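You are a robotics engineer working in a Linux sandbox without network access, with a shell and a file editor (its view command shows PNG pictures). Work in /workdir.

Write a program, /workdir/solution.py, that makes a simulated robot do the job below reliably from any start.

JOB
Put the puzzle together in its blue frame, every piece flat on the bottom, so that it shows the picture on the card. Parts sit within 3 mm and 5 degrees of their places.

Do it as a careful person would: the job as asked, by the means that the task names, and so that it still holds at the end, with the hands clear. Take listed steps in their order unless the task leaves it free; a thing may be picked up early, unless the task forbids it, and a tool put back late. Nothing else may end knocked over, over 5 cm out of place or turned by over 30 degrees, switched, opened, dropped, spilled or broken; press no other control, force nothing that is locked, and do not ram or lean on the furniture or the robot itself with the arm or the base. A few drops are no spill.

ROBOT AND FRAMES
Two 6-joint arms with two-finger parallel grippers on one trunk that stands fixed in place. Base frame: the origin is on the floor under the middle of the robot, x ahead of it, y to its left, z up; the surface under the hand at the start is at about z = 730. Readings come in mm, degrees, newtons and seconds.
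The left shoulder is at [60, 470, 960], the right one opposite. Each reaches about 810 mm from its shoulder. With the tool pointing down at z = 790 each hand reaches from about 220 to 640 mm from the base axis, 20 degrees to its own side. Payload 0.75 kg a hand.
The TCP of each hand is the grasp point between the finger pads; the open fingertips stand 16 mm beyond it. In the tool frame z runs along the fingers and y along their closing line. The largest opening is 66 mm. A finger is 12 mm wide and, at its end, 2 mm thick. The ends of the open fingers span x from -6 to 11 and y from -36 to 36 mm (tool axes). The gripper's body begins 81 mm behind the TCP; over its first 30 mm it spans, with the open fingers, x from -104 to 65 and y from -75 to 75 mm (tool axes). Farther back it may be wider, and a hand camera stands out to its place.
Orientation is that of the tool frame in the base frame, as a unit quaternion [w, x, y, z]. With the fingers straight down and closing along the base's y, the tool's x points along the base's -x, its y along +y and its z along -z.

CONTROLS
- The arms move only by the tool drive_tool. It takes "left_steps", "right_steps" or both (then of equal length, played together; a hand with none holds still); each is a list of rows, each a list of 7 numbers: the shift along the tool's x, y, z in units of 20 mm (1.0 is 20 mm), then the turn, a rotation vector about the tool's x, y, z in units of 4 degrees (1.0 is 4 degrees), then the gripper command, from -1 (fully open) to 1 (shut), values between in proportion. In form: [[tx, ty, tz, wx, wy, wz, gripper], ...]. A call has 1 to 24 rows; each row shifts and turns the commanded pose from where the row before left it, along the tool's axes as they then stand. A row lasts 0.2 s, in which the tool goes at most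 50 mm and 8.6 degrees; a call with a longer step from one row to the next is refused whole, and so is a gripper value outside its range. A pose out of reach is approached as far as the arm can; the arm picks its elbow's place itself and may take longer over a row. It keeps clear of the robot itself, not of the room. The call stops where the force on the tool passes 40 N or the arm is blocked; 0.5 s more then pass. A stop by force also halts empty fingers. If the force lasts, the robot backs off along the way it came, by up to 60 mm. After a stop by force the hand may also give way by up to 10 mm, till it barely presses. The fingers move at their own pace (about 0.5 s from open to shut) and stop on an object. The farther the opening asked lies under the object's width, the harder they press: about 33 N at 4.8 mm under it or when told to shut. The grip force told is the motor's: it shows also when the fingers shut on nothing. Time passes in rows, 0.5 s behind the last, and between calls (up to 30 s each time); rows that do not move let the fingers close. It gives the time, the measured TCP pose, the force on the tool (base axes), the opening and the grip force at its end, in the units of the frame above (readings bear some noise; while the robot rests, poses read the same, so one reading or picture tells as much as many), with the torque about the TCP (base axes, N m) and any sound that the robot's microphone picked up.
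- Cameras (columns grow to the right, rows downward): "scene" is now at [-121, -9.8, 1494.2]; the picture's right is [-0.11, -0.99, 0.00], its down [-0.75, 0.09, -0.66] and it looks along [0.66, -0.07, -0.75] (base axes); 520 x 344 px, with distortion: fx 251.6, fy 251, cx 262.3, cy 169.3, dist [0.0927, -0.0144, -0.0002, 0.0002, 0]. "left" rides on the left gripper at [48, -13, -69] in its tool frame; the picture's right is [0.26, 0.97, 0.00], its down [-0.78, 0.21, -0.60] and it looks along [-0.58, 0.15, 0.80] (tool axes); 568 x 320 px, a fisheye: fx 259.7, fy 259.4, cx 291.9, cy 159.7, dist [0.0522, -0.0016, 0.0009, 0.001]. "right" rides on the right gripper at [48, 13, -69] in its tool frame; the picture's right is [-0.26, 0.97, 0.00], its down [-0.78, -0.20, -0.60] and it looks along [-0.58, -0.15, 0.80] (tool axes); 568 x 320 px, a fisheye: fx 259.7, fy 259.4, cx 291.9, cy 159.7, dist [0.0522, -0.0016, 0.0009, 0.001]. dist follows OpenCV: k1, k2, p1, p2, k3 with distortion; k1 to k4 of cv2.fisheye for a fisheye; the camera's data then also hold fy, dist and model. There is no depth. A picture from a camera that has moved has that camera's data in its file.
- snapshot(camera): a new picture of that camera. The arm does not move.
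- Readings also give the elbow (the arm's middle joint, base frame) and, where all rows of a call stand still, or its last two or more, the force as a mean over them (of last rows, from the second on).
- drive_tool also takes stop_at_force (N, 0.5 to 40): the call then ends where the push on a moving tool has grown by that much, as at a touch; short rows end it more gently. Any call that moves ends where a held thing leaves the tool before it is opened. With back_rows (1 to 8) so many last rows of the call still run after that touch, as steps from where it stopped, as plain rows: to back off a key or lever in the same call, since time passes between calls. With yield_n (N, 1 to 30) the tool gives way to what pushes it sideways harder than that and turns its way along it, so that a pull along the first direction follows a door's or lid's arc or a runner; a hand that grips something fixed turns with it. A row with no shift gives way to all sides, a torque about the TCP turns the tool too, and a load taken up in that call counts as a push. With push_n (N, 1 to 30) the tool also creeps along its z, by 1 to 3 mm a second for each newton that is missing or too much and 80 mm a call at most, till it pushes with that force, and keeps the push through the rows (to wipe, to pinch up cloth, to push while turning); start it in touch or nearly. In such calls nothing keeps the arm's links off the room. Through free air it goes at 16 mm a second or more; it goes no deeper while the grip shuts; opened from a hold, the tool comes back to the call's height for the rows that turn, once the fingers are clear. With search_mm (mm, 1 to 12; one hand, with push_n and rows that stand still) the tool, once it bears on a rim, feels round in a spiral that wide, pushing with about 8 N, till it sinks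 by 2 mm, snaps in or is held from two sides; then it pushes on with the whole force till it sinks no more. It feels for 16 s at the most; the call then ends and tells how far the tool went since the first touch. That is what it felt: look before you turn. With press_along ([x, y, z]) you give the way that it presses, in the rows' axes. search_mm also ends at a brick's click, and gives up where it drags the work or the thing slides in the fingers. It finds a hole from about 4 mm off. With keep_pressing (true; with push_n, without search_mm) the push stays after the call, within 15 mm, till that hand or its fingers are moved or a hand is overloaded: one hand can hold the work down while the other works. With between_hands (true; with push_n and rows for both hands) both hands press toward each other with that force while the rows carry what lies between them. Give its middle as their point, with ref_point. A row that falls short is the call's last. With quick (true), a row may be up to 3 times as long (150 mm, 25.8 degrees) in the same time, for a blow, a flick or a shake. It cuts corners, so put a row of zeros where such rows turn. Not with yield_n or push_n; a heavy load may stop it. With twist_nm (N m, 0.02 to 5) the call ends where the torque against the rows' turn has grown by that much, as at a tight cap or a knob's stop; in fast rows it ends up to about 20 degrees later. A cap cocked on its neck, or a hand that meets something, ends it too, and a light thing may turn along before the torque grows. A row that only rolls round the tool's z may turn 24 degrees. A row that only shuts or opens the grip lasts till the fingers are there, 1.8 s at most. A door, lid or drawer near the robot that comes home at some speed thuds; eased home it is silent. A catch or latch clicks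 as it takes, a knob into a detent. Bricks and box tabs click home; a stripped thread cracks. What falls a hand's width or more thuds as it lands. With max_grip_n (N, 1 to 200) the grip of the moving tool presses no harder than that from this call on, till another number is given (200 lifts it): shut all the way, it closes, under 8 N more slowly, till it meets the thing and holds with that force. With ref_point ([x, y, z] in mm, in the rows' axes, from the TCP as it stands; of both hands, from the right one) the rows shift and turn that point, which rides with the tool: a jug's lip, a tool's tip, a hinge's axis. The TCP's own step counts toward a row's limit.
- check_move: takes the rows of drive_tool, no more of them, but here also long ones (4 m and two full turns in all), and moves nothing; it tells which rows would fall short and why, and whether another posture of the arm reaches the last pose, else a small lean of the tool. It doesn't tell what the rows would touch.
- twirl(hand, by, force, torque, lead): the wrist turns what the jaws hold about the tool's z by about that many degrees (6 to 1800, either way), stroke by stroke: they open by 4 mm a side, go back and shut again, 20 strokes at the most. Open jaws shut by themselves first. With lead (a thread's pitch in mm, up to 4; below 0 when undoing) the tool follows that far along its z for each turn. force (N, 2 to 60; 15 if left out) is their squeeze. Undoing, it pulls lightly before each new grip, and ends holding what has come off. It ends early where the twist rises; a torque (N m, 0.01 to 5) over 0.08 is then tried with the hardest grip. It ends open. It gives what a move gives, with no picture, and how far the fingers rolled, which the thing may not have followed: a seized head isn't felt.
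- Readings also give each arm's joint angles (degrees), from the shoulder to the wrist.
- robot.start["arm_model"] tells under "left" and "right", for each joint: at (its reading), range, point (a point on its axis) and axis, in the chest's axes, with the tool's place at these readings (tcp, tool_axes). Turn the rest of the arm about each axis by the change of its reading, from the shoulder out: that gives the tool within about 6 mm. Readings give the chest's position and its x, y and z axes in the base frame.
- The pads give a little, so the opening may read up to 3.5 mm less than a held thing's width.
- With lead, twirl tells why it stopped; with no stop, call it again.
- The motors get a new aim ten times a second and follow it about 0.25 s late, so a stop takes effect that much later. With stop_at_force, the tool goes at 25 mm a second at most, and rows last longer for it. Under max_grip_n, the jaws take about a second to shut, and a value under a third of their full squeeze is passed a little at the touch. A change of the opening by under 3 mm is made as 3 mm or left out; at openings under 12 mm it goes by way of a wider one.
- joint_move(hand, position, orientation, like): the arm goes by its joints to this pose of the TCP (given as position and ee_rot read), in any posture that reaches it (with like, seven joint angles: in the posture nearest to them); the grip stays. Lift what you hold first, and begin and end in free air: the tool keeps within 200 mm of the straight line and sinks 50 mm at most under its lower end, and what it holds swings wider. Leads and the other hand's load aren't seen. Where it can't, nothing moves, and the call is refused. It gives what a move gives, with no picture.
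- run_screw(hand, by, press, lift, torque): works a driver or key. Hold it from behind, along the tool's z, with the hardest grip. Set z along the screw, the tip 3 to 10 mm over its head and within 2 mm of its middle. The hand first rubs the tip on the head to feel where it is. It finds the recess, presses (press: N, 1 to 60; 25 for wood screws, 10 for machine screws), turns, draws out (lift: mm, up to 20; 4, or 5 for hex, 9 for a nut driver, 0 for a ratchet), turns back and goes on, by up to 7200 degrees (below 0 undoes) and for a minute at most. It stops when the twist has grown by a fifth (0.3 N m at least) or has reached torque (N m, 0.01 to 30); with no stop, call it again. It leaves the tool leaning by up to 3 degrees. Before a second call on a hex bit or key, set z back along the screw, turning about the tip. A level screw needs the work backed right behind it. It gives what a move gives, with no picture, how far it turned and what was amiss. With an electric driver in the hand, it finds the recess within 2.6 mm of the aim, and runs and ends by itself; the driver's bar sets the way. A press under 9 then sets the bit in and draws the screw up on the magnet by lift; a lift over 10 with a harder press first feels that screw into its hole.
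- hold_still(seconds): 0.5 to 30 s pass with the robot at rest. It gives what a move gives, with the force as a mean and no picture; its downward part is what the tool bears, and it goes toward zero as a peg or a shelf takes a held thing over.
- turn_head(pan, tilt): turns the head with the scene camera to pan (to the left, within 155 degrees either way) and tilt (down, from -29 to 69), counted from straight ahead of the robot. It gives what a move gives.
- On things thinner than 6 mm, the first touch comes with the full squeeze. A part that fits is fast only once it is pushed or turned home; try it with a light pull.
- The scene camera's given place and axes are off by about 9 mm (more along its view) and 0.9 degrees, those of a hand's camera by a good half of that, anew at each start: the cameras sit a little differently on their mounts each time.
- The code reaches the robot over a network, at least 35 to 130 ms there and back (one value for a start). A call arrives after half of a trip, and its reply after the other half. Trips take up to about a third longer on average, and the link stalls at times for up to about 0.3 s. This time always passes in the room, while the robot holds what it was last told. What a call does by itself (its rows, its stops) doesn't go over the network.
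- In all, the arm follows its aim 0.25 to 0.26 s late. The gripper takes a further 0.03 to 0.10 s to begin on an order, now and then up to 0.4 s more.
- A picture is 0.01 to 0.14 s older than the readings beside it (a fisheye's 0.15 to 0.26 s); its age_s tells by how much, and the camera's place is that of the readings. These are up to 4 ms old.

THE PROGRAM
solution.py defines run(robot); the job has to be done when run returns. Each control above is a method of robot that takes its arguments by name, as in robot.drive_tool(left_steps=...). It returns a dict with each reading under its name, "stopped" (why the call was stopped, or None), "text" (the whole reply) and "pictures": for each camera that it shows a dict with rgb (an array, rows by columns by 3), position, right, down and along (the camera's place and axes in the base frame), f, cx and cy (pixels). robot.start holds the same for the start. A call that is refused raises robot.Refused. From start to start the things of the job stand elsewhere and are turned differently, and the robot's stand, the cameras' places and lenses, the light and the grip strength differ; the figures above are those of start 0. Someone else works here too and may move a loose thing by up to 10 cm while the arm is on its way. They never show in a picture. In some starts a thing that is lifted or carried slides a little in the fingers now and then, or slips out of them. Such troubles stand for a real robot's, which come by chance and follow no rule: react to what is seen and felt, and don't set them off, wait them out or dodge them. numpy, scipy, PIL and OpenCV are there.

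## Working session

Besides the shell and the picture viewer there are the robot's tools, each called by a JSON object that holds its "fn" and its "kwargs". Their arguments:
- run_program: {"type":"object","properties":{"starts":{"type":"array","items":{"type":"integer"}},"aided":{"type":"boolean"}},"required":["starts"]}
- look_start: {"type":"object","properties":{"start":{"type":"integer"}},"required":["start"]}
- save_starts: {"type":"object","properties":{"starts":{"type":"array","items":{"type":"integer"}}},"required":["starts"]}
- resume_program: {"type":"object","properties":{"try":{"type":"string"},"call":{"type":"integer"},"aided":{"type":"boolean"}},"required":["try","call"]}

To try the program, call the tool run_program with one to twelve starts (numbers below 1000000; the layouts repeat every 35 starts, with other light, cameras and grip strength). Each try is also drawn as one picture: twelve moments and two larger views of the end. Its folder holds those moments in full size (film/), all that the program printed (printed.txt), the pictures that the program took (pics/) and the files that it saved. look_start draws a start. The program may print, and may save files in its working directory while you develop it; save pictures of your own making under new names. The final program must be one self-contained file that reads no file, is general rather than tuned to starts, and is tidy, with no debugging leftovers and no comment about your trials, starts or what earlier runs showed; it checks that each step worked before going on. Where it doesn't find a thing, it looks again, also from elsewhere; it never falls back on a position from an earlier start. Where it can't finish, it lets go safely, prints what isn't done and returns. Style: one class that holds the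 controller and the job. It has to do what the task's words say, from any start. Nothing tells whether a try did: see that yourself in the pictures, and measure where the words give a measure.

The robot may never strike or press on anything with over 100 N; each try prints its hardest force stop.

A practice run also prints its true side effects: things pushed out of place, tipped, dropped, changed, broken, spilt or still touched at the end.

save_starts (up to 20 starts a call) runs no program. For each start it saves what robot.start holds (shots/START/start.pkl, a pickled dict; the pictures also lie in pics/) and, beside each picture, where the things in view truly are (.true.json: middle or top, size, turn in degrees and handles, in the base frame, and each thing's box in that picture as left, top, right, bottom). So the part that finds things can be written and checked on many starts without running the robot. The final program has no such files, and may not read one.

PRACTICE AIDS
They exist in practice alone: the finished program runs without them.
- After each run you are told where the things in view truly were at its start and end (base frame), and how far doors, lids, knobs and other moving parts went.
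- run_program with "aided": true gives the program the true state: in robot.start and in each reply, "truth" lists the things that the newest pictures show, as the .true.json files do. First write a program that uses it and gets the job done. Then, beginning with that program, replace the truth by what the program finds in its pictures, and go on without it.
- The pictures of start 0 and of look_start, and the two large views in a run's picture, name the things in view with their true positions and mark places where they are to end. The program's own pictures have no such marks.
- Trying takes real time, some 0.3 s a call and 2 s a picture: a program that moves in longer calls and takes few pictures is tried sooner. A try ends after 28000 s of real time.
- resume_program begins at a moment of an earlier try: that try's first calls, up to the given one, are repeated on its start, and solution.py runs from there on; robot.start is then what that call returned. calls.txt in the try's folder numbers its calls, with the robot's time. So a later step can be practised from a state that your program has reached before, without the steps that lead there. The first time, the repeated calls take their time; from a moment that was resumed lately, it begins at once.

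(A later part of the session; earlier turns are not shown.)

```bash
cd /workdir/dev; ls; ls src; wc -l src/*; cat mk.sh; cat fin.py; cat ed.py
```

```text
a1.py
a2.py
a3.py
a4.py
a5.py
b1.py
b2.py
b3.py
c1.py
c2.py
cut0.py
d1.py
d2.py
d3.py
d4.py
dark
e0.py
e1.py
e2.py
e3.py
e4.py
e5.py
e6.py
ed.py
ev.pkl
f1.py
f2.py
f3.py
f4.py
f5.py
fin.py
final.py
final_024.py
final_030.py
final_033.py
final_047.py
final_053.py
fr0.py
g1.py
g2.py
g3.py
g4.py
g5.py
h1.py
h2.py
h3.py
id.pkl
k1.py
lay.py
m2.py
m3.py
mk.sh
mk2.py
mkres.py
mkw.py
mkw2.py
mkw3.py
mont.py
out
p1.py
p2.py
p3.py
plot.py
r1.py
rep.py
s1.py
s2.py
s3.py
sheet.py
sm.py
src
src_019
src_021
src_024
src_028
src_030
src_033
src_047
src_053
st1.npy
st1.py
st2.py
st3.py
st4.py
st5.py
t1.py
tex.pkl
tl.py
v1.py
v2.py
v3.py
vis0.py
w1.py
w2.pkl
w2.py
w3.py
w4.py
w5.py
wedge.pkl
wedge2.pkl
wedge3.pkl
x1.py
x2.py
x3.py
x4.py
x5.py
xbase.py
00_head.py
10_motion.py
20_vision.py
30_survey.py
40_plan.py
50_hands.py
60_job.py
dbg.py
   420 src/00_head.py
   207 src/10_motion.py
   292 src/20_vision.py
   203 src/30_survey.py
   211 src/40_plan.py
   337 src/50_hands.py
   273 src/60_job.py
    27 src/dbg.py
  1970 total
#!/bin/bash
cd /workdir/dev; cat src/[0-8]*.py src/dbg.py $1 > ../solution.py; python -m py_compile ../solution.py
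import glob,re,ast
src=''.join(open(f).read() for f in sorted(glob.glob('/workdir/dev/src/[0-8]*.py')))
src=src[:src.index('\n    def note(self')]
src=''.join(l for l in src.splitlines(True) if not l.lstrip().startswith('self.note('))
src+='\n\ndef run(robot):\n    PuzzleJob(robot).run()\n'
tree=ast.parse(src); open('/workdir/dev/final.py','w').write(src)
for i,l in enumerate(src.split('\n'),1):
    if len(l)>110: print(i,len(l),l.strip()[:60])
names=set(re.findall(r'\b[A-Z][A-Z_]{2,}\b',src))|{n.name for n in ast.walk(tree) if isinstance(n,ast.FunctionDef)}
print('unused',[n for n in names if len(re.findall(r'\b'+n+r'\b',src))<2]); print(len(src.split('\n')),'lines',sum(len(l)>100 for l in src.split('\n')),'over 100')
def sub(p,a,b):
    s=open(p).read(); assert s.count(a)>=1,(p,a); open(p,'w').write(s.replace(a,b))
def between(p,a,b,new):
    s=open(p).read(); i=s.index(a); j=s.index(b,i) if b else len(s); open(p,'w').write(s[:i]+new+s[j:])
H,M,V,S,P,D,J=['/workdir/dev/src/'+f for f in ('00_head.py','10_motion.py','20_vision.py','30_survey.py','40_plan.py','50_hands.py','60_job.py')]
```

```bash
cd /workdir/dev; cp final_053.py ../solution.py; diff -r src src_053; cat mkw3.py; cat e6.py; cat w5.py
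```

```text
diff -r src/00_head.py src_053/00_head.py
23d22
< PUSH_PER_ROW = 16.0  # newtons that one row of a descent may add if the hand meets something
50c49
< MOST_MOVES, MOST_SLIDES = 90, 6  # in all, and of one piece
---
> MOST_MOVES = 90
diff -r src/10_motion.py src_053/10_motion.py
72,75d71
<     def give(self, arm):
<         """Roughly how many mm the hand yields upward per newton; a folded arm is far stiffer."""
<         return (np.linalg.norm((self.tool(arm)[:3, 3] - SHOULDERS[arm.hand])[:2]) / 520) ** 2
< 
87,88c83
<         count = 1 + int(max(np.linalg.norm(change[:3]) / pace, np.linalg.norm(change[3:]) / 4,
<                             -change[2] / self.give(arm) / PUSH_PER_ROW))
---
>         count = int(max(np.linalg.norm(change[:3]) / pace, np.linalg.norm(change[3:]) / 4)) + 1
94c89
<         """Bear down with a point of the hand, aiming `press` mm lower, and slide it along a track of
---
>         """Bear down with a point of the hand by about `press` newtons and slide it along a track of
diff -r src/40_plan.py src_053/40_plan.py
177c177
<         if not awkward or self.slides.count(piece) >= MOST_SLIDES or self.is_in_frame(centre):
---
>         if not awkward or self.slides.count(piece) > 5 or self.is_in_frame(centre):
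diff -r src/60_job.py src_053/60_job.py
187,188c187,188
<         where it got to; or, if another is in the way, lay that one elsewhere. A slide that was
<         stopped isn't tried again. False if the pieces in the frame may have been disturbed."""
---
>         where it got to; or, if another is in the way, lay that one elsewhere.
>         False if the pieces in the frame may have been disturbed."""
204d203
<             pressed = raised(start, -min(1 + 5 * self.give(arm), 6))
206,207c205
<                 if not self.step(arm, pose(part * shift) @ pressed, learn=0):
<                     self.slides += [piece] * MOST_SLIDES
---
>                 if not self.step(arm, pose(part * shift) @ raised(start, -6), learn=0):
import sys,pickle,base64,glob
st={104031:pickle.load(open('wedge.pkl','rb')),137026:pickle.load(open('wedge2.pkl','rb'))}; L=pickle.load(open('../runs/035_start104031/log.pkl','rb'))
src=''.join(open(f).read() for f in sorted(glob.glob('src/[0-8]*.py')))+open('src/dbg.py').read()
shots={h:{k:v for k,v in s.items() if k!='rgb'} for h,s in L['start']['pictures'].items()}
src+=f"\nimport base64\nSTATES,SHOTS=pickle.loads(base64.b64decode({base64.b64encode(pickle.dumps((st,shots)))!r}))\n"+(open(sys.argv[1]).read() if len(sys.argv)>1 else '')
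src+='''
def run(robot):
    if not robot.start.get('pictures') or 'left' not in robot.start['pictures']: robot.start['pictures']=SHOTS
    def go(self):
        for k,v in STATES[104031 if robot.start['right_position'][0]>390 else 137026].items(): setattr(self,k,v)
        self.take_readings(robot.start); arm=self.arms['right']
        self.note(self.release(arm)); self.note(self.settle(arm,9,self.loose[9].pose,4.0)); self.note(self.inspect(list(self.placed),4.0))
        builtins.print(''.join(l for l in _lines if 'snap' not in l and 'adapt' not in l))
    PuzzleJob.go=go; spied(robot,PuzzleJob,'go')
'''
open('../solution.py','w').write(src); compile(src,'s','exec')
def run(robot):
    robot.start['pictures']={h:robot.snapshot(camera=h)['pictures'][h] for h in ('left','right')}
    def go(self):
        self.failures.append((9,'right',0)); self.placed[8]=np.eye(4)
        global MOST_MOVES; MOST_MOVES=4
        self.run()
        for e in self.robot.log:
            if e['name']=='drive_tool' and abs(e['rep']['right_ft_force'][2])>9: builtins.print(e['t'],e['rep']['right_position'],e['rep']['right_ft_force'])
    PuzzleJob.go=go; spied(robot,PuzzleJob,'go')
exec(open('rep.py').read())
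import os
PuzzleJob.note=lambda s,*a: None
def cam(m): return pose(m['position'],Rotation.from_matrix(np.array([m['right'],m['down'],m['along']]).T).as_matrix())
start=pickle.load(open('../shots/163024/start.pkl','rb'))
j=PuzzleJob(SimpleNamespace(start=start)); m0={h:a.mount.copy() for h,a in j.arms.items()}
print([j.calibrate_mount(a,j.make_view(a,start['pictures'][h])) for h,a in j.arms.items()])
fs=sorted((int(os.path.basename(f).split('_')[0]),f) for f in glob.glob('../runs/054_start163024/pics/*.png'))[3:]
F=dict(fs)
def view(k,op=66):
    f=F[k]; h='left' if 'left' in f else 'right'; arm=j.arms[h]; m=json.load(open(f[:-4]+'.json')); arm.joints=backward(h,cam(m)@inverse(m0[h])); arm.opening=op
    return j.make_view(arm,{**m,'rgb':cv2.imread(f)[:,:,::-1]})
S=[];V=[]
for k,_ in fs[:10]:
    v=view(k); j.look=lambda a:v
    _,fit=j.sight_frame(v.arm,S,j.frame if S else pose((400,-180,FACE_HEIGHT),turn('z',-90)),70 if S else 150); V.append(v)
for v in V:
    if j.card is None: j.card=j.find_card(j.refresh(v))
del j.look
print(j.frame[:3,3],j.card is not None)
j.placed={p:np.eye(4) for p in (8,9,10,11,4,5,6)}; arm=j.arms['right']; W=52.2
f=j.note_pieces(view(376),np.array([545,-216]),(100,100))[7]; f=j.fit_piece(view(378),7,f.pose); f=j.fit_piece(view(380),7,f.pose); print(f.support)
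arm.held=SimpleNamespace(piece=7,width=W,pose=inverse(j.tool(arm))@f.pose)
print(j.sight_held(arm,view(383,W-1))); j.puzzle=j.frame
for k in (387,389,391,393,395,397,399,401):
    v=view(k,W-1); ok=j.sight_held(arm,v),j.sight_puzzle(v,k>387)
    print(k,ok,change_of(j.held_place(arm),j.models[7].centre),change_of(j.placed[11],j.models[11].centre)[[0,1,5]],'tip',apply(inverse(arm.held.pose),np.array([[-2,W/2,16],[8,W/2,16.]])).ravel(),'lowest',round(j.lowest_height(arm),1))
arm.aim=arm.joints+arm.lead-dead_band(arm.joints)/2; arm.command=1-2*(W-7)/66; j.arms['left'].parked=True; j.loose={}
pickle.dump(dict(arms=j.arms,frame=j.frame,puzzle=j.puzzle,card=j.card,loose=j.loose,placed=j.placed),open('wedge3.pkl','wb'))
held=arm.held; v=view(404,held.width+9)
for a in range(-36,37,12):
    st=j.tool(arm)@nudge((0,4.5,0,0,a,0),TIP)@held.pose
    f=j.fit_piece(v,7,st,coarse=False); print(a,round(f.support,2),change_of(inverse(j.tool(arm))@f.pose@inverse(held.pose),TIP),change_of(inverse(j.puzzle)@f.pose,j.models[7].centre))
```

```bash
cd /workdir/dev; cut -c1-200 src/00_head.py | awk 'NR<=75 || NR>=250'; 
```

```text
"""Assemble the harbour jigsaw in its blue frame, with two arms and their hand cameras.

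Lengths are in mm and angles in degrees; a pose is a 4 x 4 matrix. The puzzle's axes start in the
middle of the finished picture's face: x to its right, y to its top, z up. Every piece is modelled
in these axes, so a piece is in its place when its pose equals the frame's.
"""
import itertools
import re
from functools import partial
from types import SimpleNamespace

import cv2
import numpy as np
from scipy.ndimage import gaussian_filter1d
from scipy.optimize import least_squares
from scipy.spatial.transform import Rotation

# The arms.
SHOULDERS = {"left": np.array([60.0, 470.0, 960.0]), "right": np.array([60.0, -470.0, 960.0])}
UPPER_ARM, FOREARM, WRIST_TO_TCP, ELBOW_KINK = 305.9, 300.0, 199.7, 11.3
JOINT_RANGES = np.array([(-120, -50, 14, -115, 9, -171), (120, 70, 160, 115, 118, 171)])
MOST_LEAD = np.array([0.8, 1.5, 2.0, 2.0, 1.5, 2.0])  # of a joint's aim, against friction and sag
PUSH_PER_ROW = 16.0  # newtons that one row of a descent may add if the hand meets something
TIP = np.array([3.0, 0.0, 16.0])  # midway between the fingers' ends, in the tool's axes
FULL_OPENING = 66.0
PLATFORM_FRONT, PLATFORM_TOP = 160.0, 845.0  # the deck that carries the arms
HAND_BODY = np.array([(x, y, z) for xs, half, zs in (((-5, 11), 36, (16,)), ((40, 75), 35, (-55, -100)),
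                                                    ((-104, 65), 75, (-81, -130)), ((-50, 50), 50, (-200,)))
                      for x in xs for y in (-half, half) for z in zs], float)

# The cut. Pieces are numbered from the bottom left, row by row.
CUTS_X, CUTS_Y = (-100, -53, 1, 49, 100), (-75, -27, 26, 75)
KNOBS_Y = ((-56, -46, -51), (4.5, 4.5, -3), (53, 53, 55.5))  # per row, on the upright cuts
KNOBS_X = ((-74, -21, 30, 72), (-81.5, -31, 30, 69.5))  # per column, on the level cuts
KNOB_RADIUS, KNOB_REACH, KNOB_NECK, HALF_GAP = 6.6, 6.92, 4.85, 0.4
THICKNESS = 16.0
PIECES, RIM = range(12), 12  # the parts of the puzzle

# The frame, the board under it and the card.
RIM_OUTER, RIM_WIDTH, RIM_Z = np.array([118, 93]), 17.5, -8.7
FRAME_BLUE = (60, 100, 170)
BOARD_OUTER, BOARD_Z, TABLE_Z = np.array([370, 170]), -21.7, -30.5
FACE_HEIGHT = 760.5  # of the finished puzzle over the floor, roughly
CARD_SCALE, CARD_LEAN, CARD_HEIGHT, CARD_TOP = 1.38, 29.0, 850.0, 955.0
CARRY_HEIGHT = 800.0
LEANS = (-15, 0, 10, 18, 25, 31, 36)  # of the hand in a grip; the farther it has to reach, the more
SKEWS = ((0, 12), (0, -12), (8, 0), (-8, 0), (8, 12), (-8, -12))  # for the very edge of its reach
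ROCKS = ((0, 10, 0), (8, 0, 0), (0, 16, 0), (12, 0, 0))  # turns of the hand that free a wedged finger
DETOUR_COST = 2.5  # of putting a piece down to grip it anew, in the planner's measure
MOST_MOVES, MOST_SLIDES = 90, 6  # in all, and of one piece
ORDER = (8, 9, 10, 11, 4, 5, 6, 7, 0, 1, 2, 3)


def turn(axis, angle):
    """Rotation matrix about the axis "x", "y" or "z"."""
    c, s = np.cos(np.radians(angle)), np.sin(np.radians(angle))
    if axis == "x":
        return np.array([[1, 0, 0], [0, c, -s], [0, s, c]])
    if axis == "y":
        return np.array([[c, 0, s], [0, 1, 0], [-s, 0, c]])
    return np.array([[c, -s, 0], [s, c, 0], [0, 0, 1]])


def pose(position=(0, 0, 0), rotation=np.eye(3)):
    matrix = np.eye(4)
    matrix[:3, :3], matrix[:3, 3] = rotation, position
    return matrix


def inverse(matrix):
    return pose(-matrix[:3, :3].T @ matrix[:3, 3], matrix[:3, :3].T)


def apply(matrix, points):
    return np.asarray(points, float) @ matrix[:3, :3].T + matrix[:3, 3]
                                       for axis in (0, 1)], -1) for shift in (-0.8, 0, 0.8))
    smooth = (unit(points - before) * unit(after - points)).sum(1) > 0.95
    return points[smooth], unit(after - before)[smooth, ::-1] * (1, -1)


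def make_edges(points, normals, inner, outer=None, z=0.0):
    """Edge samples: place, direction, outward normal and the chroma on either side.

    The outer chroma is NaN on an outline, where anything may lie beside the edge. A seam is an
    outline next to another piece, which shows as a dark line.
    """
    count = len(points)
    edges = np.zeros(count, [("point", float, 3), ("ahead", float, 3), ("normal", float, 3),
                             ("inner", float, 2), ("outer", float, 2), ("part", int), ("seam", bool)])
    edges["point"], edges["normal"] = np.c_[points, np.full(count, z)], np.c_[normals, np.zeros(count)]
    edges["ahead"] = np.cross((0, 0, 1), edges["normal"])
    edges["inner"], edges["outer"] = chroma(inner), np.nan if outer is None else chroma(outer)
    return edges


def moved(edges, matrix):
    edges = edges.copy()
    edges["point"] = apply(matrix, edges["point"])
    for field in ("ahead", "normal"):
        edges[field] = edges[field] @ matrix[:3, :3].T
    return edges


def even_colour(picture, points, normals):
    """The colour just beside edge points, and whether it stays the same a little further on."""
    aside = normals[:, ::-1] * (1, -1)
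    near = painted(picture, points + 0.3 * normals)
    others = [painted(picture, points + out * normals + side * aside)
              for out, side in ((0.9, 0), (1.5, 0), (0.7, 0.9), (0.7, -0.9))]
    return near, np.abs(others - near).max((0, 2)) < 12


def picture_edges(picture):
    """The clean colour edges inside the picture."""
    edges = []
    for _, corners in harbour_shapes():
        points, normals = along_polygon(corners, 1.5)
        inner, even_inside = even_colour(picture, points, -normals)
        outer, even_outside = even_colour(picture, points, normals)
        keep = even_inside & even_outside & (np.abs(inner - outer).max(1) > 45)
        edges.append(make_edges(points[keep], normals[keep], inner[keep], outer[keep]))
    return np.concatenate(edges)


def piece_model(piece, picture, inside_edges):
    outline = piece_outline(piece)
    mask = paint(np.zeros(picture.shape[:2], np.uint8), outline, 1)
    points, normals = along_polygon(outline, 1.5)
    colour, even = even_colour(picture, points, -normals)
    own = painted(cv2.erode(mask, np.ones((25, 25)), borderValue=0), inside_edges["point"]) > 0
    edges = np.r_[make_edges(points[even], normals[even], colour[even]), inside_edges[own]]
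    edges["part"] = piece
    row, column = divmod(piece, 4)
    return SimpleNamespace(
        outline=np.c_[outline, np.zeros(len(outline))], mask=mask, edges=edges,
        shallow_grips=piece_grips(piece, 5.5, LEANS),
        deep_grips=piece_grips(piece, 9.0, LEANS) + piece_grips(piece, 8.5, LEANS[-2:], SKEWS),
        centre=np.array([np.mean(CUTS_X[column:column + 2]), np.mean(CUTS_Y[row:row + 2]), 0]))


def forward(hand, joints):
    """The tool's pose at these joint angles."""
    waist = turn("z", joints[0])
    forearm = waist @ turn("y", joints[1] + joints[2] - 90)
    tool = forearm @ turn("x", joints[3]) @ turn("y", joints[4]) @ turn("x", joints[5]) @ turn("y", 90)
    upper = waist @ turn("y", joints[1] + ELBOW_KINK)[:, 2]
    return pose(SHOULDERS[hand] + UPPER_ARM * upper + FOREARM * forearm[:, 0]
                + WRIST_TO_TCP * tool[:, 2], tool)


def backward(hand, tool):
    """The joint angles for a pose of the tool; the arm is stretched straight if it is too far."""
    wrist = tool[:3, 3] - WRIST_TO_TCP * tool[:3, 2] - SHOULDERS[hand]
    radius, distance = np.hypot(*wrist[:2]), np.linalg.norm(wrist)
    bend = (UPPER_ARM ** 2 + distance ** 2 - FOREARM ** 2) / (2 * UPPER_ARM * distance)
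    upper = np.arctan2(radius, wrist[2]) - np.arccos(min(bend, 1))
    dip = np.degrees(np.arctan2(UPPER_ARM * np.cos(upper) - wrist[2],
                                radius - UPPER_ARM * np.sin(upper)))
    waist, shoulder = np.degrees(np.arctan2(wrist[1], wrist[0])), np.degrees(upper) - ELBOW_KINK
    rest = (turn("z", waist) @ turn("y", dip)).T @ tool[:3, :3] @ turn("y", -90)
    wrist_joints = np.degrees([np.arctan2(rest[1, 0], -rest[2, 0]),
                               np.arccos(np.clip(rest[0, 0], -1, 1)),
                               np.arctan2(rest[0, 1], rest[0, 2])])
    return np.r_[waist, shoulder, dip + 90 - shoulder, wrist_joints]


def dead_band(joints):
    """How far each joint's aim has to come back before the joint follows it the other way."""
    return np.array([0.28, 1.0 + max(joints[1] - 35, 0) / 28, 0.7, 0.24, 0.4, 0.2])


def project(view, points):
    """The pixels at which a fisheye view shows these points."""
    local = apply(inverse(view.camera), points)
    radius = np.hypot(local[..., 0], local[..., 1]) + 1e-9
    angle = np.arctan2(radius, local[..., 2])
    scale = angle * np.polyval(view.distortion, np.minimum(angle, 1.5) ** 2) / radius
    return view.middle + view.focal * scale[..., None] * local[..., :2]


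def finger_line(edge, opening, side, lengths):
    """Points on a finger's edge, in the tool's axes, at these distances from its start."""
    start, slope = {"end": ((7.8, 0, 16), (-1, 0, 0)),
                    "back": ((-1.9, 0, 16), (-0.355, 0.097, -1)),
                    "front": ((7.8, 2.28, 16), (0.208, 0.417, -1))}[edge]
    return (np.add(start, (0, opening / 2, 0)) + np.outer(lengths, slope)) * (1, side, 1)


def finger_edges(opening):
    """The fingers' silhouette near their ends."""
    parts = []
    for side in (1, -1):
        for edge, lengths, outward in (("end", np.linspace(1.5, 8.2, 10), (0, 0, 1)),
                                       ("back", np.linspace(2, 32, 16), (-1, 0, 0)),
                                       ("front", np.linspace(2, 25, 16), (0.3, side, 0))):
            points = finger_line(edge, opening, side, lengths)
            edges = make_edges(points[:, :2], points[:, :2], (1, 1, 1))
            edges["point"], edges["ahead"], edges["normal"] = points, unit(points[1] - points[0]), outward
            parts.append(edges)
    return np.concatenate(parts)


def colour_features(hue):
    """Blue, warm and green channels that are about zero on the board, the table and bare card."""
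    warmth, green = hue[..., 0], hue[..., 1]
    features = np.stack([np.maximum(0.03 - warmth, 0), np.maximum(warmth - 0.27, 0),
                         green - np.clip(green, -0.04, 0.06)], -1)
    return np.tanh(features * 4).astype(np.float32)


def upright(heading, lean=0.0):
    """The tool pointing down with its camera on the side `heading`; lean tips it that way."""
    return turn("z", heading) @ turn("x", 180) @ turn("y", lean)


def piece_grips(piece, depth, leans, skews=((0, 0),)):
    """Ways to pinch a piece by the top of two flat sides, beside its knobs and sockets.

    A skew is a sideways tilt and a turn of the hand; the piece swings into line as the fingers shut.
    A grip's slack is how much higher the fingers may stay if something is in their way.
    """
    sides, grips = piece_sides(piece), []
    for first in (0, 1):
        (across, far, joint), (_, near, other) = sides[first], sides[first + 2]
        along, end, start = sides[first + 1][0], sides[first + 1][1], -sides[first - 1][1]
        joints = [each for each in (joint, other) if each]
        knobs = any(kind > 0 for _, kind, _ in joints)
        offsets = np.arange(0, (end - start) / 2 - 5, 0.5)
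        for direction in (1, -1):
            clear = [offset for offset in offsets * direction
                     if all(abs((start + end) / 2 + offset - along @ point) >= (17.5 if knobs else 11)
                            for point, _, _ in joints)]
            if not clear:
                continue
            spot = across * (far - near) / 2 + along * ((start + end) / 2 + clear[0])
            for facing, lean, (tilt, yaw) in itertools.product((along, -along), leans, skews):
                rotation = upright(np.degrees(np.arctan2(facing[1], facing[0])), lean)
                tip = np.r_[spot, 5 * abs(np.sin(np.radians(lean))) - depth]
                square = pose(tip - rotation @ TIP, rotation)
                tool = nudge((0, 0, 0, *(tilt * facing), yaw), tip) @ square
                cost = (abs(clear[0]) / 10 + 2 * knobs + (clear[0] * facing @ along < 0) * 0.3
                        + (abs(lean - 7) / 18) ** 2 + 2 * (lean < 0) + abs(tilt) / 2 + abs(yaw) / 4)
                grips.append(SimpleNamespace(tool=tool, swing=inverse(square) @ tool, facing=facing,
                                             width=far + near - 2 * HALF_GAP, cost=cost,
                                             slack=1.0 if tilt else depth - 4.5))
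    return grips
```

```bash
cd /workdir/dev; cat src/10_motion.py src/dbg.py e0.py
```

```text
class PuzzleJob:
    """The controller of both arms, what their cameras make out, and the job's steps."""

    def __init__(self, robot):
        self.robot = robot
        self.picture = harbour_picture()
        self.inside_edges = picture_edges(self.picture)
        self.models = [piece_model(piece, self.picture, self.inside_edges) for piece in PIECES]
        self.rim_edges = make_edges(*along_polygon(box(*-RIM_OUTER, *RIM_OUTER), 2), FRAME_BLUE, z=RIM_Z)
        self.rim_edges["part"] = RIM
        self.templates = self.make_templates()
        self.frame = None  # its pose, level
        self.puzzle = None  # its pose as the arm at work sees it from close by
        self.card = None  # the pose of its picture
        self.loose = {}  # piece: where it was last seen, and how surely
        self.placed = {}  # piece: its pose in the frame
        self.failures = []  # grips that didn't work
        self.slides = []  # pieces that had to be slid before they could be gripped
        self.checks = []  # pieces that needed a closer look since the last one was moved
        self.arms = {hand: SimpleNamespace(
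            hand=hand, offsets=np.zeros(6), lead=np.full(6, 0.25), command=-1.0, tints=[], held=None,
            parked=False) for hand in SHOULDERS}
        self.take_readings(robot.start)
        for arm in self.arms.values():
            arm.aim = arm.joints.copy()
            shot = robot.start["pictures"][arm.hand]
            axes = np.array([shot["right"], shot["down"], shot["along"]]).T
            camera = pose(shot["position"], Rotation.from_matrix(axes).as_matrix())
            arm.mount = inverse(self.tool(arm)) @ camera

    # ---- Moving the arms ----

    def take_readings(self, reply):
        for hand, arm in self.arms.items():
            rotation = Rotation.from_quat(np.roll(reply[f"{hand}_ee_rot"], -1)).as_matrix()
            arm.joints = backward(hand, pose(reply[f"{hand}_position"], rotation))
            arm.opening = reply[f"{hand}_gripper_width"]

    def tool(self, arm):
        """Where the tool truly is: the readings, less the joints' estimated errors."""
        return forward(arm.hand, arm.joints + arm.offsets)

    def drive(self, arm, aims, rest=1):
        """Lead the commanded pose through these joint aims. False if the arm didn't get there."""
        aims = [arm.aim, *aims]
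        aims += aims[-1:] * rest
        for first in range(0, len(aims) - 1, 24):
            part = aims[first:first + 25]
            rows = self.rows_between([forward(arm.hand, joints) for joints in part], arm.command)
            try:
                reply = self.robot.drive_tool(**{f"{arm.hand}_steps": rows})
            except self.robot.Refused:
                return False
            self.take_readings(reply)
            if reply["stopped"] or "short" in reply["text"]:
                arm.aim = arm.joints.copy()
                return False
            arm.aim = part[-1]
        return True

    @staticmethod
    def rows_between(poses, command):
        steps = [change_of(inverse(a) @ b, np.zeros(3)) for a, b in zip(poses, poses[1:])]
        return [[*np.round(step / (20, 20, 20, 4, 4, 4), 7).tolist(), command] for step in steps]

    def set_opening(self, arm, opening):
        arm.command = float(np.clip(1 - 2 * opening / FULL_OPENING, -1, 1))
        self.drive(arm, [], rest=2)

    def give(self, arm):
        """Roughly how many mm the hand yields upward per newton; a folded arm is far stiffer."""
        return (np.linalg.norm((self.tool(arm)[:3, 3] - SHOULDERS[arm.hand])[:2]) / 520) ** 2

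    def step(self, arm, goal, pace=12.0, learn=0.5):
        """A short straight move to a true pose, allowing for the friction in each joint.

        arm.lead is how far an aim has to be ahead of a joint that turns forward. It learns from a
        share of what the move missed, which should be none where the hand may touch something.
        """
        target = backward(arm.hand, goal) - arm.offsets
        needed = target - arm.joints
        heading = np.sign(needed) * (abs(needed) > (0.02, 0.06, 0.05, 0.06, 0.06, 0.15))
        start = arm.joints + arm.lead + (heading - 1) / 2 * dead_band(target)
        change = change_of(goal @ inverse(self.tool(arm)), goal[:3, 3])
        count = 1 + int(max(np.linalg.norm(change[:3]) / pace, np.linalg.norm(change[3:]) / 4,
                            -change[2] / self.give(arm) / PUSH_PER_ROW))
        finished = self.drive(arm, [start + needed * part / count for part in range(1, count + 1)])
        arm.lead = arm.lead + learn * finished * np.clip(target - arm.joints, -0.8, 0.8)
        return finished

    def rub(self, arm, point, press, track):
        """Bear down with a point of the hand, aiming `press` mm lower, and slide it along a track of
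        level shifts. Waist and wrist alone do the sliding, so that the push stays the same."""
        local, band = apply(inverse(self.tool(arm)), point), dead_band(arm.joints)
        slopes = np.stack([apply(forward(arm.hand, arm.joints + arm.offsets + 0.01 * axis), local) - point
                           for axis in np.eye(6)], 1) * 100
        levers = np.r_[0, -slopes[2, 1:3], 0, 0, 0]
        middle = arm.joints + arm.lead - band / 2 * (1, 0, 1, 1, 1, 1) + press * levers / (levers @ levers)
        turns = np.zeros((len(track) + 1, 6))
        turns[1:, [0, 4]] = np.linalg.lstsq(slopes[:2, [0, 4]], np.transpose(track), rcond=0.05)[0].T
        return self.drive(arm, list(middle + turns[1:] + np.sign(np.diff(turns, axis=0)) * band / 2), rest=0)

    def clearance(self, tool):
        """How far the hand stays from the card."""
        body = apply(tool, HAND_BODY)
        if self.card is None:
            return max(body[:, 2].min() - CARD_TOP, 500 - body[:, 0].max())
        local = apply(inverse(self.card), body)
        return max(body[:, 2].min() - CARD_TOP, local[:, 2].min(),
                   local[:, 0].min() - 155, -155 - local[:, 0].max())

    def reachable(self, hand, tool, margin):
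        """The joint angles for a pose if they keep a margin from their limits, else None."""
        joints = backward(hand, tool)
        room = np.r_[joints - JOINT_RANGES[0], JOINT_RANGES[1] - joints + self.arms[hand].offsets]
        return joints if room.min() > margin else None

    def leg(self, hand, start, end):
        """Joint angles that take the fingertips straight from pose to pose, or None."""
        first, last = backward(hand, start), backward(hand, end)
        tips = apply(start, TIP), apply(end, TIP)
        swing = np.linalg.norm(change_of(end @ inverse(start), TIP)[3:])
        count = int(max(np.linalg.norm(tips[1] - tips[0]) / 35, swing / 7)) + 1
        least_room = min(10, self.clearance(start), self.clearance(end)) - 1
        while True:
            tools = [start]
            for part in np.arange(1, count + 1) / count:
                rotation = forward(hand, first + part * (last - first))[:3, :3]
                tools.append(pose(tips[0] + part * (tips[1] - tips[0]) - rotation @ TIP, rotation))
            rows = np.array(self.rows_between(tools, 0))
            if np.linalg.norm(rows[:, 3:6], axis=1).max() < 1.8:
                break
            count += 1 + count // 8
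        path = [self.reachable(hand, tool, 1.0) for tool in tools[1:]]
        blocked = any(joints is None for joints in path)
        return None if blocked or min(map(self.clearance, tools)) < least_room else path

    def route(self, hand, start, goal):
        """A path that rises clear of the pieces, crosses over and comes down, or None."""
        def above(tool, height):
            return raised(tool, max(0.0, height - apply(tool, TIP)[2]))

        def drawn_in(tool):
            joints = backward(hand, tool)
            joints[1:5] = 20, 95, 0, 65
            return forward(hand, joints)

        up, over = above(start, CARRY_HEIGHT), above(goal, CARRY_HEIGHT)
        for detour in ([], [above(up, 880), above(over, 880)], [drawn_in(goal)],
                       [drawn_in(start), drawn_in(goal)]):
            stops = [start, up, *detour, over, goal]
            legs = [self.leg(hand, a, b) for a, b in zip(stops, stops[1:]) if not np.allclose(a, b)]
            if all(legs):
                return [joints for leg in legs for joints in leg]
        return None

    def travel(self, arm, goal):
        """Take the tool to a true pose, with the other arm out of the way."""
        self.make_way(arm)
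        arm.parked = False
        return self.follow(arm, self.route(arm.hand, self.tool(arm), goal))

    def make_way(self, arm):
        for other in self.arms.values():
            if other is not arm and not other.parked:
                self.park(other)

    def follow(self, arm, path):
        if not path:
            return path is not None
        path = np.array([arm.joints] + [joints - arm.offsets for joints in path])
        aims, heading = [], np.zeros(6)
        for joints, change in zip(path[1:], np.diff(path, axis=0)):
            heading = np.where(abs(change) > 0.05, np.sign(change), heading)
            aims.append(joints + arm.lead + (heading - 1) / 2 * dead_band(joints))
        finished = self.drive(arm, aims)
        if finished:
            self.adapt(arm, path[-1] - arm.joints)
        return finished

    def adapt(self, arm, miss):
        """Learn from what the joints missed in free air. What is too much for friction is put down
        to the commanded pose, which a blocked move may have left elsewhere."""
        lead = arm.lead + miss - 0.3 * np.clip(miss, -1.5, 1.5)
        arm.lead = np.clip(lead, -MOST_LEAD, MOST_LEAD)
        arm.aim = arm.aim + arm.lead - lead
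        self.note("adapt", np.linalg.norm((forward(arm.hand, arm.joints + miss) - forward(arm.hand, arm.joints))[:3, 3]), miss, arm.lead - lead)

    def park(self, arm):
        joints = np.array([-8 if arm.hand == "left" else -12, 0, 95, 0, 80, 0], float)
        joints[5] = np.clip(arm.joints[5], -100, 100)
        goal = forward(arm.hand, joints)
        arm.parked = self.follow(arm, self.route(arm.hand, self.tool(arm), goal))

    def viewpoints(self, arm, target, distance, leans):
        """Reachable tool poses whose camera has a point in clear view, by heading and lean."""
        sight = np.array([-np.sin(np.radians(17)), 0, np.cos(np.radians(17))])
        found = {}
        for heading, lean in itertools.product(range(-180, 180, 45), leans):
            rotation = upright(heading, lean)
            tool = pose(target - rotation @ (arm.mount[:3, 3] + distance * sight), rotation)
            if (self.reachable(arm.hand, tool, 8.0) is not None and self.clearance(tool) > 20
                    and apply(tool, HAND_BODY)[:, 0].min() > 175):
                found[heading, lean] = tool
        return found


import pickle, time, builtins
np.set_printoptions(precision=2, suppress=True, linewidth=200)
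_lines = []
def print(*a, end='\n'): _lines.append(' '.join(map(str, a)) + end)
class Spy:
    def __init__(s, robot): s.r = robot; s.log = []; s.start = robot.start; s.Refused = robot.Refused; s.job = None; s.tag = ''; s.t = 0
    def __getattr__(s, name):
        def call(**kw):
            rep = getattr(s.r, name)(**kw); s.t = rep.get('time_s', s.t)
            e = dict(name=name, kw=kw, tag=s.tag, t=s.t, rep={k: v for k, v in rep.items() if k != 'pictures'})
            if name == 'snapshot':
                shot = dict(rep['pictures'][kw['camera']]); shot['rgb'] = None; e['shot'] = shot; e['n'] = sum(x['name'] == 'snapshot' for x in s.log)
                j = s.job
                e['state'] = pickle.loads(pickle.dumps(dict(arms=j.arms, frame=j.frame, puzzle=j.puzzle, card=j.card, loose=j.loose, placed=j.placed)))
                print('   snap', e['n'], 'call', len(s.log) + 1)
            if name == 'check_move' and 'short' in rep['text']: print('CHECK', rep['text'][:200].replace('\n', '|'))
            if name == 'drive_tool' and (rep['stopped'] or 'short' in rep['text']): print('STOP', s.tag, rep['stopped'], rep['text'][:300].replace('\n', '|'))
            s.log.append(e); return rep
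        return call
def spied(robot, cls, method):
    spy = Spy(robot); job = spy.job = cls(spy); t = time.process_time()
    try: getattr(job, method)()
    finally:
        open('notes.txt', 'w').write(''.join(_lines))
        pickle.dump(dict(log=spy.log, start=robot.start), open('log.pkl', 'wb')); builtins.print('placed', len(job.placed), 'cpu', round(time.process_time() - t), 'sim', spy.t, 'calls', len(spy.log))
def run(robot): spied(robot, PuzzleJob, 'run')
```

```bash
cd /workdir/dev; cat src/50_hands.py
```

```text
    # ---- Picking up ----

    def sight_piece(self, arm, piece, search):
        """Fit a loose piece in a new view, searching round its last place if asked. The fit, or None."""
        view, known = self.look(arm), self.loose[piece]
        centre = self.centre_of(piece)
        fit = self.fit_piece(view, piece, known.pose, coarse=False)
        if search or fit.support < 0.55:
            known.quality = 0
            found = self.note_pieces(view, centre[:2], (140, 140)).get(piece, fit)
            fit = max(fit, found, key=lambda each: each.support)
        if fit.support < 0.5:
            self.loose.pop(piece, None)
            return None
        self.loose[piece] = SimpleNamespace(pose=fit.pose, quality=1.0 + 0.3 * fit.support, doubt=0.0)
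        return fit

    def pick(self, arm, piece, grip):
        """Take a piece by a planned grip and lift it. False, with an empty hand, if that failed."""
        expected = self.loose[piece].pose
        self.set_opening(arm, min(grip.width + 13, FULL_OPENING))
        if not self.travel(arm, raised(expected @ grip.tool, 50)):
            return self.give_up(arm, piece, grip)
        found = self.sight_piece(arm, piece, search=True)
        if not found:
            self.note("NOT THERE")
            return False
        change = change_of(inverse(expected) @ found.pose, self.models[piece].centre)
        if (np.linalg.norm(change[:3]) > 25 or np.linalg.norm(change[3:]) > 12 or self.is_nearly_in(piece)
                or self.reachable(arm.hand, found.pose @ grip.tool, 1.5) is None):
            self.note("ELSEWHERE", change)
            return False
        if not self.straddle(arm, piece, grip):
            return self.give_up(arm, piece, grip)
        self.set_opening(arm, grip.width - 7)
        arm.held = SimpleNamespace(piece=piece, width=grip.width,
                                   pose=grip.swing @ inverse(self.tool(arm)) @ self.loose[piece].pose)
        self.note("shut", arm.opening, grip.width)
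        if abs(arm.opening - grip.width + 1) < 3.2:
            self.rise(arm, 35)
            if self.sight_held(arm, self.look(arm)):
                del self.loose[piece]
                return True
        return self.give_up(arm, piece, grip)

    def straddle(self, arm, piece, grip):
        """Bring the open fingers down beside a piece by sight, asking a little less the longer it
        takes. False if they don't get there."""
        height = 15.0
        for attempt in range(10):
            goal = self.loose[piece].pose @ pose((0, 0, height)) @ grip.tool
            if not (self.step(arm, goal, pace=8) and self.sight_piece(arm, piece, search=False)):
                self.note("VANISHED")
                return False
            miss = change_of(inverse(self.loose[piece].pose) @ self.tool(arm) @ inverse(grip.tool),
                             apply(grip.tool, TIP))
            along, across, above = abs(miss[:2] @ grip.facing), abs(miss[1::-1] @ grip.facing), miss[2]
            self.note("pick", height, miss)
            extra = max(attempt - 2, 0) / 5
            if (height == 0 and along < 1.5 + extra and across < 2 + extra
                    and -1 - extra < above < (grip.slack if extra else 1)):
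                return True
            height = 0.0 if along < 3 and across < 3.5 and above < height + 4.5 else 15.0
        return False

    def give_up(self, arm, piece, grip):
        """Let go, get clear, and remember that this grip didn't work."""
        self.note("GIVE UP", piece)
        self.failures.append((piece, arm.hand, id(grip)))
        arm.held = None
        self.set_opening(arm, FULL_OPENING)
        self.rise(arm, 45)
        return False

    def rise(self, arm, height):
        tool = self.tool(arm)
        return self.step(arm, raised(tool, min(height, max(830 - tool[2, 3], 0))), pace=15, learn=0)

    def sight_held(self, arm, view):
        """Update how the piece lies in the fingers and mask it in the view. False if it is gone."""
        held, model = arm.held, self.models[arm.held.piece]
        if arm.opening < held.width - 4.5:
            self.note("GONE", arm.opening)
            return False
        start = self.tool(arm) @ held.pose
        fit = self.fit(view, model.edges, start, (1, 1, 1, 2, 2, 1), (4, 2, 2))
        if fit.support < 0.65:
            fit = max(fit, self.fit_piece(view, held.piece, start), key=lambda each: each.support)
        self.note("held", change_of(inverse(start) @ fit.pose, model.centre), fit.support)
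        if fit.support < 0.4:
            return False
        held.pose = inverse(self.tool(arm)) @ fit.pose
        prism = apply(fit.pose, np.r_[model.outline, model.outline - (0, 0, THICKNESS)])
        pixels = project(view, prism).reshape(2, -1, 2)
        for part in np.linspace(0, 1, 7):
            self.hide(view, pixels[0] + part * (pixels[1] - pixels[0]))
        return True

    # ---- Putting in ----

    def sight_puzzle(self, view, tracking):
        """Update the poses of the frame and the pieces in it from a view. False if it isn't seen.

        Where the rim shows clearly and the pieces don't agree with it, the rim alone counts.
        """
        freedom, reaches = ((0.8, 0.8, 0.6, 0.2, 0.2, 0.4), (6, 4, 2, 2)) if tracking else (
            (4, 4, 3, 0.8, 0.8, 1), (14, 9, 5, 3, 2))
        edges = self.landmarks(view, self.puzzle)
        fit = self.fit(view, edges, self.puzzle, freedom, reaches, play=(0.4, 0.4, 0.5))
        if tracking and fit.support < 0.4:
            return self.sight_puzzle(view, False)
        if not tracking:
            rim = self.fit(view, edges[edges["part"] == RIM], self.puzzle, freedom, reaches)
            gap = abs(apply(inverse(rim.pose) @ fit.pose, self.rim_edges["point"])[:, 2] - RIM_Z).max()
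            if rim.support > 0.8 and rim.doubt[2] < 0.7 and (gap > 3 or fit.support < 0.35):
                self.note("RIMONLY", gap, fit.support, rim.support)
                self.puzzle = rim.pose
                return True
        self.note("frame", change_of(inverse(self.puzzle) @ fit.pose @ fit.slides[RIM], np.zeros(3)), fit.support, fit.count)
        if fit.support < 0.35:
            return False
        self.puzzle = fit.pose @ fit.slides[RIM]
        for piece, place in self.placed.items():
            self.placed[piece] = inverse(fit.slides[RIM]) @ fit.slides[piece] @ place
        return True

    def seat(self, piece):
        """The pose in the frame that leaves a piece most room between its neighbours."""
        sides, centre = piece_sides(piece), self.models[piece].centre
        slopes, shifts = list(0.12 * np.eye(3)), [0.0] * 3
        for index, (normal, distance, joint) in enumerate(sides):
            if joint and joint[2] in self.placed:
                head = joint[0] + joint[1] * KNOB_REACH * normal
                spots = [(head, normal), (head, normal[::-1]), (head, normal[::-1])]
                spots += [(normal * distance + sides[other][0] * sides[other][1], normal)
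                          for other in (index - 1, index - 3)]
                for point, direction in spots:
                    point, direction = np.r_[point, 0], np.r_[direction, 0]
                    slopes.append([*direction[:2], np.radians(np.cross(point - centre, direction)[2])])
                    shifts.append((apply(self.placed[joint[2]], point) - point) @ direction)
        x, y, yaw = np.linalg.lstsq(np.array(slopes), np.array(shifts), rcond=None)[0]
        return nudge((x, y, 0, 0, 0, yaw), centre)

    def held_place(self, arm):
        return inverse(self.puzzle) @ self.tool(arm) @ arm.held.pose

    def held_heights(self, arm):
        """The heights of the held piece's underside over the frame's floor."""
        return apply(self.held_place(arm), self.models[arm.held.piece].outline)[:, 2]

    def sunk(self, piece, place):
        """How far a piece at a pose in the frame has sunk between its neighbours, at the least."""
        edges = self.seated_edges(piece)
        return THICKNESS - apply(place, edges["point"][edges["seam"]])[:, 2].max(initial=0)

    def watch(self, arm, moved_freely):
        """Follow the held piece and the frame after a move.

        Raises LookupError if the arm was stopped, the piece or the frame is no longer seen, or the
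        piece is being levered round in the fingers.
        """
        view = self.look(arm)
        if not (self.sight_held(arm, view) and self.sight_puzzle(view, tracking=True) and moved_freely):
            raise LookupError
        if np.linalg.norm(change_of(arm.held.pose @ inverse(arm.held.arrival), TIP)[3:]) > 14:
            self.note("PIVOTED")
            raise LookupError

    def steer(self, arm, goal, pace=6.0, learn=0.0):
        """Step the held piece to a pose in the frame and look. How far its underside is off sideways."""
        self.watch(arm, self.step(arm, self.puzzle @ goal @ inverse(arm.held.pose), pace, learn))
        model = self.models[arm.held.piece]
        underside = model.outline - (0, 0, THICKNESS)
        self.note("  at", change_of(self.held_place(arm), model.centre - (0, 0, THICKNESS)), "goal", change_of(goal, model.centre)[[0, 1, 2, 5]])
        return abs(apply(self.held_place(arm), underside) - apply(goal, underside))[:, :2].max()

    def interlock(self, arm):
        """Set the held piece on its neighbours and wiggle it till it sinks in. False if it won't."""
        piece = arm.held.piece
        underside = self.models[piece].centre - (0, 0, THICKNESS)
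        for press in (3.0, 3.0, 4.0, 2.5):
            for attempt in range(4):
                miss = self.steer(arm, raised(self.seat(piece), THICKNESS + 2.5), learn=0.5)
                if miss < 1.2 + 0.2 * attempt and self.held_heights(arm).max() < THICKNESS + 5.5:
                    break
            self.steer(arm, raised(self.seat(piece), THICKNESS - 1), pace=1.0)
            for radius in (1.2, 2.0, 2.8, 3.6, 2.0, 3.2):
                depth = self.sunk(piece, self.held_place(arm))
                if depth > 2.2:
                    return True
                if np.ptp(self.held_heights(arm)) > 4:
                    self.steer(arm, raised(self.seat(piece), THICKNESS - depth - 2), pace=1.5)
                point = apply(self.tool(arm) @ arm.held.pose, underside)
                miss = (apply(self.puzzle @ self.seat(piece), underside) - point)[:2]
                self.watch(arm, self.rub(arm, point, press, spiral(miss, 1.2 if depth > 1.2 else radius)))
                self.note("SWEEP", radius, miss, self.sunk(piece, self.held_place(arm)), np.ptp(self.held_heights(arm)))
            if self.sunk(piece, self.held_place(arm)) > 1.8:
                return True
            self.steer(arm, raised(self.held_place(arm), 6.0), pace=2.0)
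        return False

    def lowest_height(self, arm):
        """How far over the floor the held piece has to stay for the fingers to clear the others."""
        half = arm.held.width / 2
        spans = np.outer((-1, 1), (half + 2, half + 5, half + 8)).ravel()
        ends = apply(inverse(arm.held.pose), np.r_[grid((-2, 3, 8), spans, [16]), grid((-7, 12), spans, [8])])
        return max(0.0, (self.top_at(ends) - ends[:, 2]).max())

    def lower(self, arm):
        """Take the held piece past the rim and as far down as the fingers allow. False if it hangs
        on the top of a neighbour."""
        rim = THICKNESS + RIM_Z
        inward = -sum((normal for normal, _, joint in piece_sides(arm.held.piece) if not joint), np.zeros(2))
        for margin in (0.8, 1.2, 1.8, 2.4) if inward.any() else ():
            lowest = self.lowest_height(arm)
            self.steer(arm, pose((*margin * inward, rim + 2.5)), learn=0.25)
            self.steer(arm, pose((*margin * inward, max(lowest - 2, rim - 5))), pace=2.0)
            heights = self.held_heights(arm)
            self.note("RIM", heights.min(), heights.max(), lowest)
            if heights.max() > THICKNESS - 1:
                return False
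            if heights.max() < max(rim - 0.8, lowest + 0.6):
                break
        for _ in range(3):
            lowest = self.lowest_height(arm)
            miss = self.steer(arm, pose((0, 0, lowest - 0.3)), pace=3.0, learn=0.25)
            heights = self.held_heights(arm)
            self.note("LOWER", miss, heights.min(), heights.max(), lowest)
            if heights.max() > THICKNESS - 1 or (heights.min() < lowest + 1.0 and miss < 1.0):
                break
        return heights.max() < THICKNESS - 1

    def hover(self, arm):
        """Carry the held piece over its place and sight the frame, seeking it anew if it has moved."""
        for _ in range(3):
            goal = self.frame @ inverse(arm.held.pose)
            if self.strain(arm.hand, goal, margin=1.0) == np.inf or not self.travel(arm, raised(goal, 42)):
                return False
            view, self.puzzle = self.look(arm), self.frame
            if not self.sight_held(arm, view):
                return False
            if self.sight_puzzle(view, tracking=False):
                return True
            if not self.relocate(arm):
                return False
        return False

    def insert(self, arm):
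        """Bring the held piece into its place. False if it isn't in.

        A piece that is hooked into others is never drawn out again, for it would lift them too.
        """
        piece = arm.held.piece
        if not self.hover(arm):
            return False
        arm.held.arrival = arm.held.pose
        alone = not any(joint and joint[2] in self.placed for _, _, joint in piece_sides(piece))
        try:
            for _ in range(2):
                self.steer(arm, raised(self.seat(piece), THICKNESS + 9), pace=8, learn=0.7)
                if not (alone or self.interlock(arm)):
                    return False
                if self.lower(arm):
                    return True
                self.steer(arm, raised(self.held_place(arm), 12.0))
        except LookupError:
            return self.held_heights(arm).max() < THICKNESS - 2.5
        return False

    def release(self, arm):
        """Open the fingers a little, rise, and note where the piece now lies.

        If it comes along, on a fingertip that is wedged in a seam, lay it back, rock the finger
        free and return False, for its neighbours were lifted too.
        """
        held, arm.held, tool = arm.held, None, self.tool(arm)
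        self.loose[held.piece] = SimpleNamespace(pose=tool @ held.pose, quality=0.0, doubt=9.0)
        self.set_opening(arm, min(held.width + 9, FULL_OPENING))
        self.rise(arm, 35)
        for attempt, swing in enumerate(ROCKS):
            side = self.sight_clinging(arm, held)
            if not side:
                return attempt == 0
            self.note('WEDGED', side)
            self.rock(arm, tool @ pose((0, -7 * side, 0)), TIP + (0, side * arm.opening / 2, 0), swing)
            self.rise(arm, 35)
        return False

    def sight_clinging(self, arm, held):
        """The side of the finger that a released piece hangs on, however far it has swung, or 0."""
        view, tool = self.look(arm), self.tool(arm)
        if self.fit_piece(view, held.piece, self.loose[held.piece].pose, coarse=False).support > 0.7:
            return 0
        for side, angle in itertools.product((-1, 1), range(-60, 61, 12)):
            start = tool @ nudge((0, side * (arm.opening - held.width) / 2, 0, 0, angle, 0), TIP) @ held.pose
            fit = self.fit_piece(view, held.piece, start, coarse=False)
            shift = apply(inverse(tool) @ fit.pose @ inverse(held.pose), TIP) - TIP
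            self.note('cling', side, angle, round(fit.support, 2), shift) if fit.support > 0.4 else None
            if fit.support > 0.65 and np.linalg.norm(shift) < 10:
                return np.sign(shift[1])
        return 0

    def rock(self, arm, tool, pivot, swing):
        """Go to a pose and swing to and fro about a point of the hand, as far as the arm can."""
        for share in (0, 1, -1, 0):
            goal = tool @ nudge(share * np.r_[0, 0, 0, swing], pivot)
            if self.reachable(arm.hand, goal, 1.0) is not None and self.clearance(goal) > 5:
                if not self.step(arm, goal, pace=6.0, learn=0):
                    return

    def put_down(self, arm, rest):
        """Set the held piece down at a resting pose. False if it was lost on the way."""
        if not self.travel(arm, raised(rest, 35) @ inverse(arm.held.pose)):
            return False
        if not self.sight_held(arm, self.look(arm)):
            return False
        for height in (5.0, 0.0):
            self.step(arm, raised(rest, height) @ inverse(arm.held.pose), learn=0.5 * (height > 0))
        return True

    def put_down_here(self, arm):
        """Lower the held piece, if it is still there, onto whatever lies under it."""
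        if self.sight_held(arm, self.look(arm)):
            tool = self.tool(arm)
            face = apply(inverse(self.frame) @ tool @ arm.held.pose, self.models[arm.held.piece].outline)
            self.step(arm, raised(tool, (self.top_at(face) + THICKNESS - face[:, 2]).max()), learn=0)

    def top_at(self, points):
        """The height of the table, board, frame or placed piece under points in the puzzle's axes."""
        outside = (np.abs(points[..., :2]) - RIM_OUTER).max(-1)
        off_board = (np.abs(points[..., :2]) - BOARD_OUTER).max(-1) > 3
        tops = np.select([off_board, outside > 0, outside > -RIM_WIDTH],
                         [TABLE_Z, BOARD_Z, RIM_Z], -THICKNESS)
        for piece in self.placed:
            tops[(outside <= -RIM_WIDTH) & (painted(self.models[piece].mask, points) > 0)] = 0
        return tops
```

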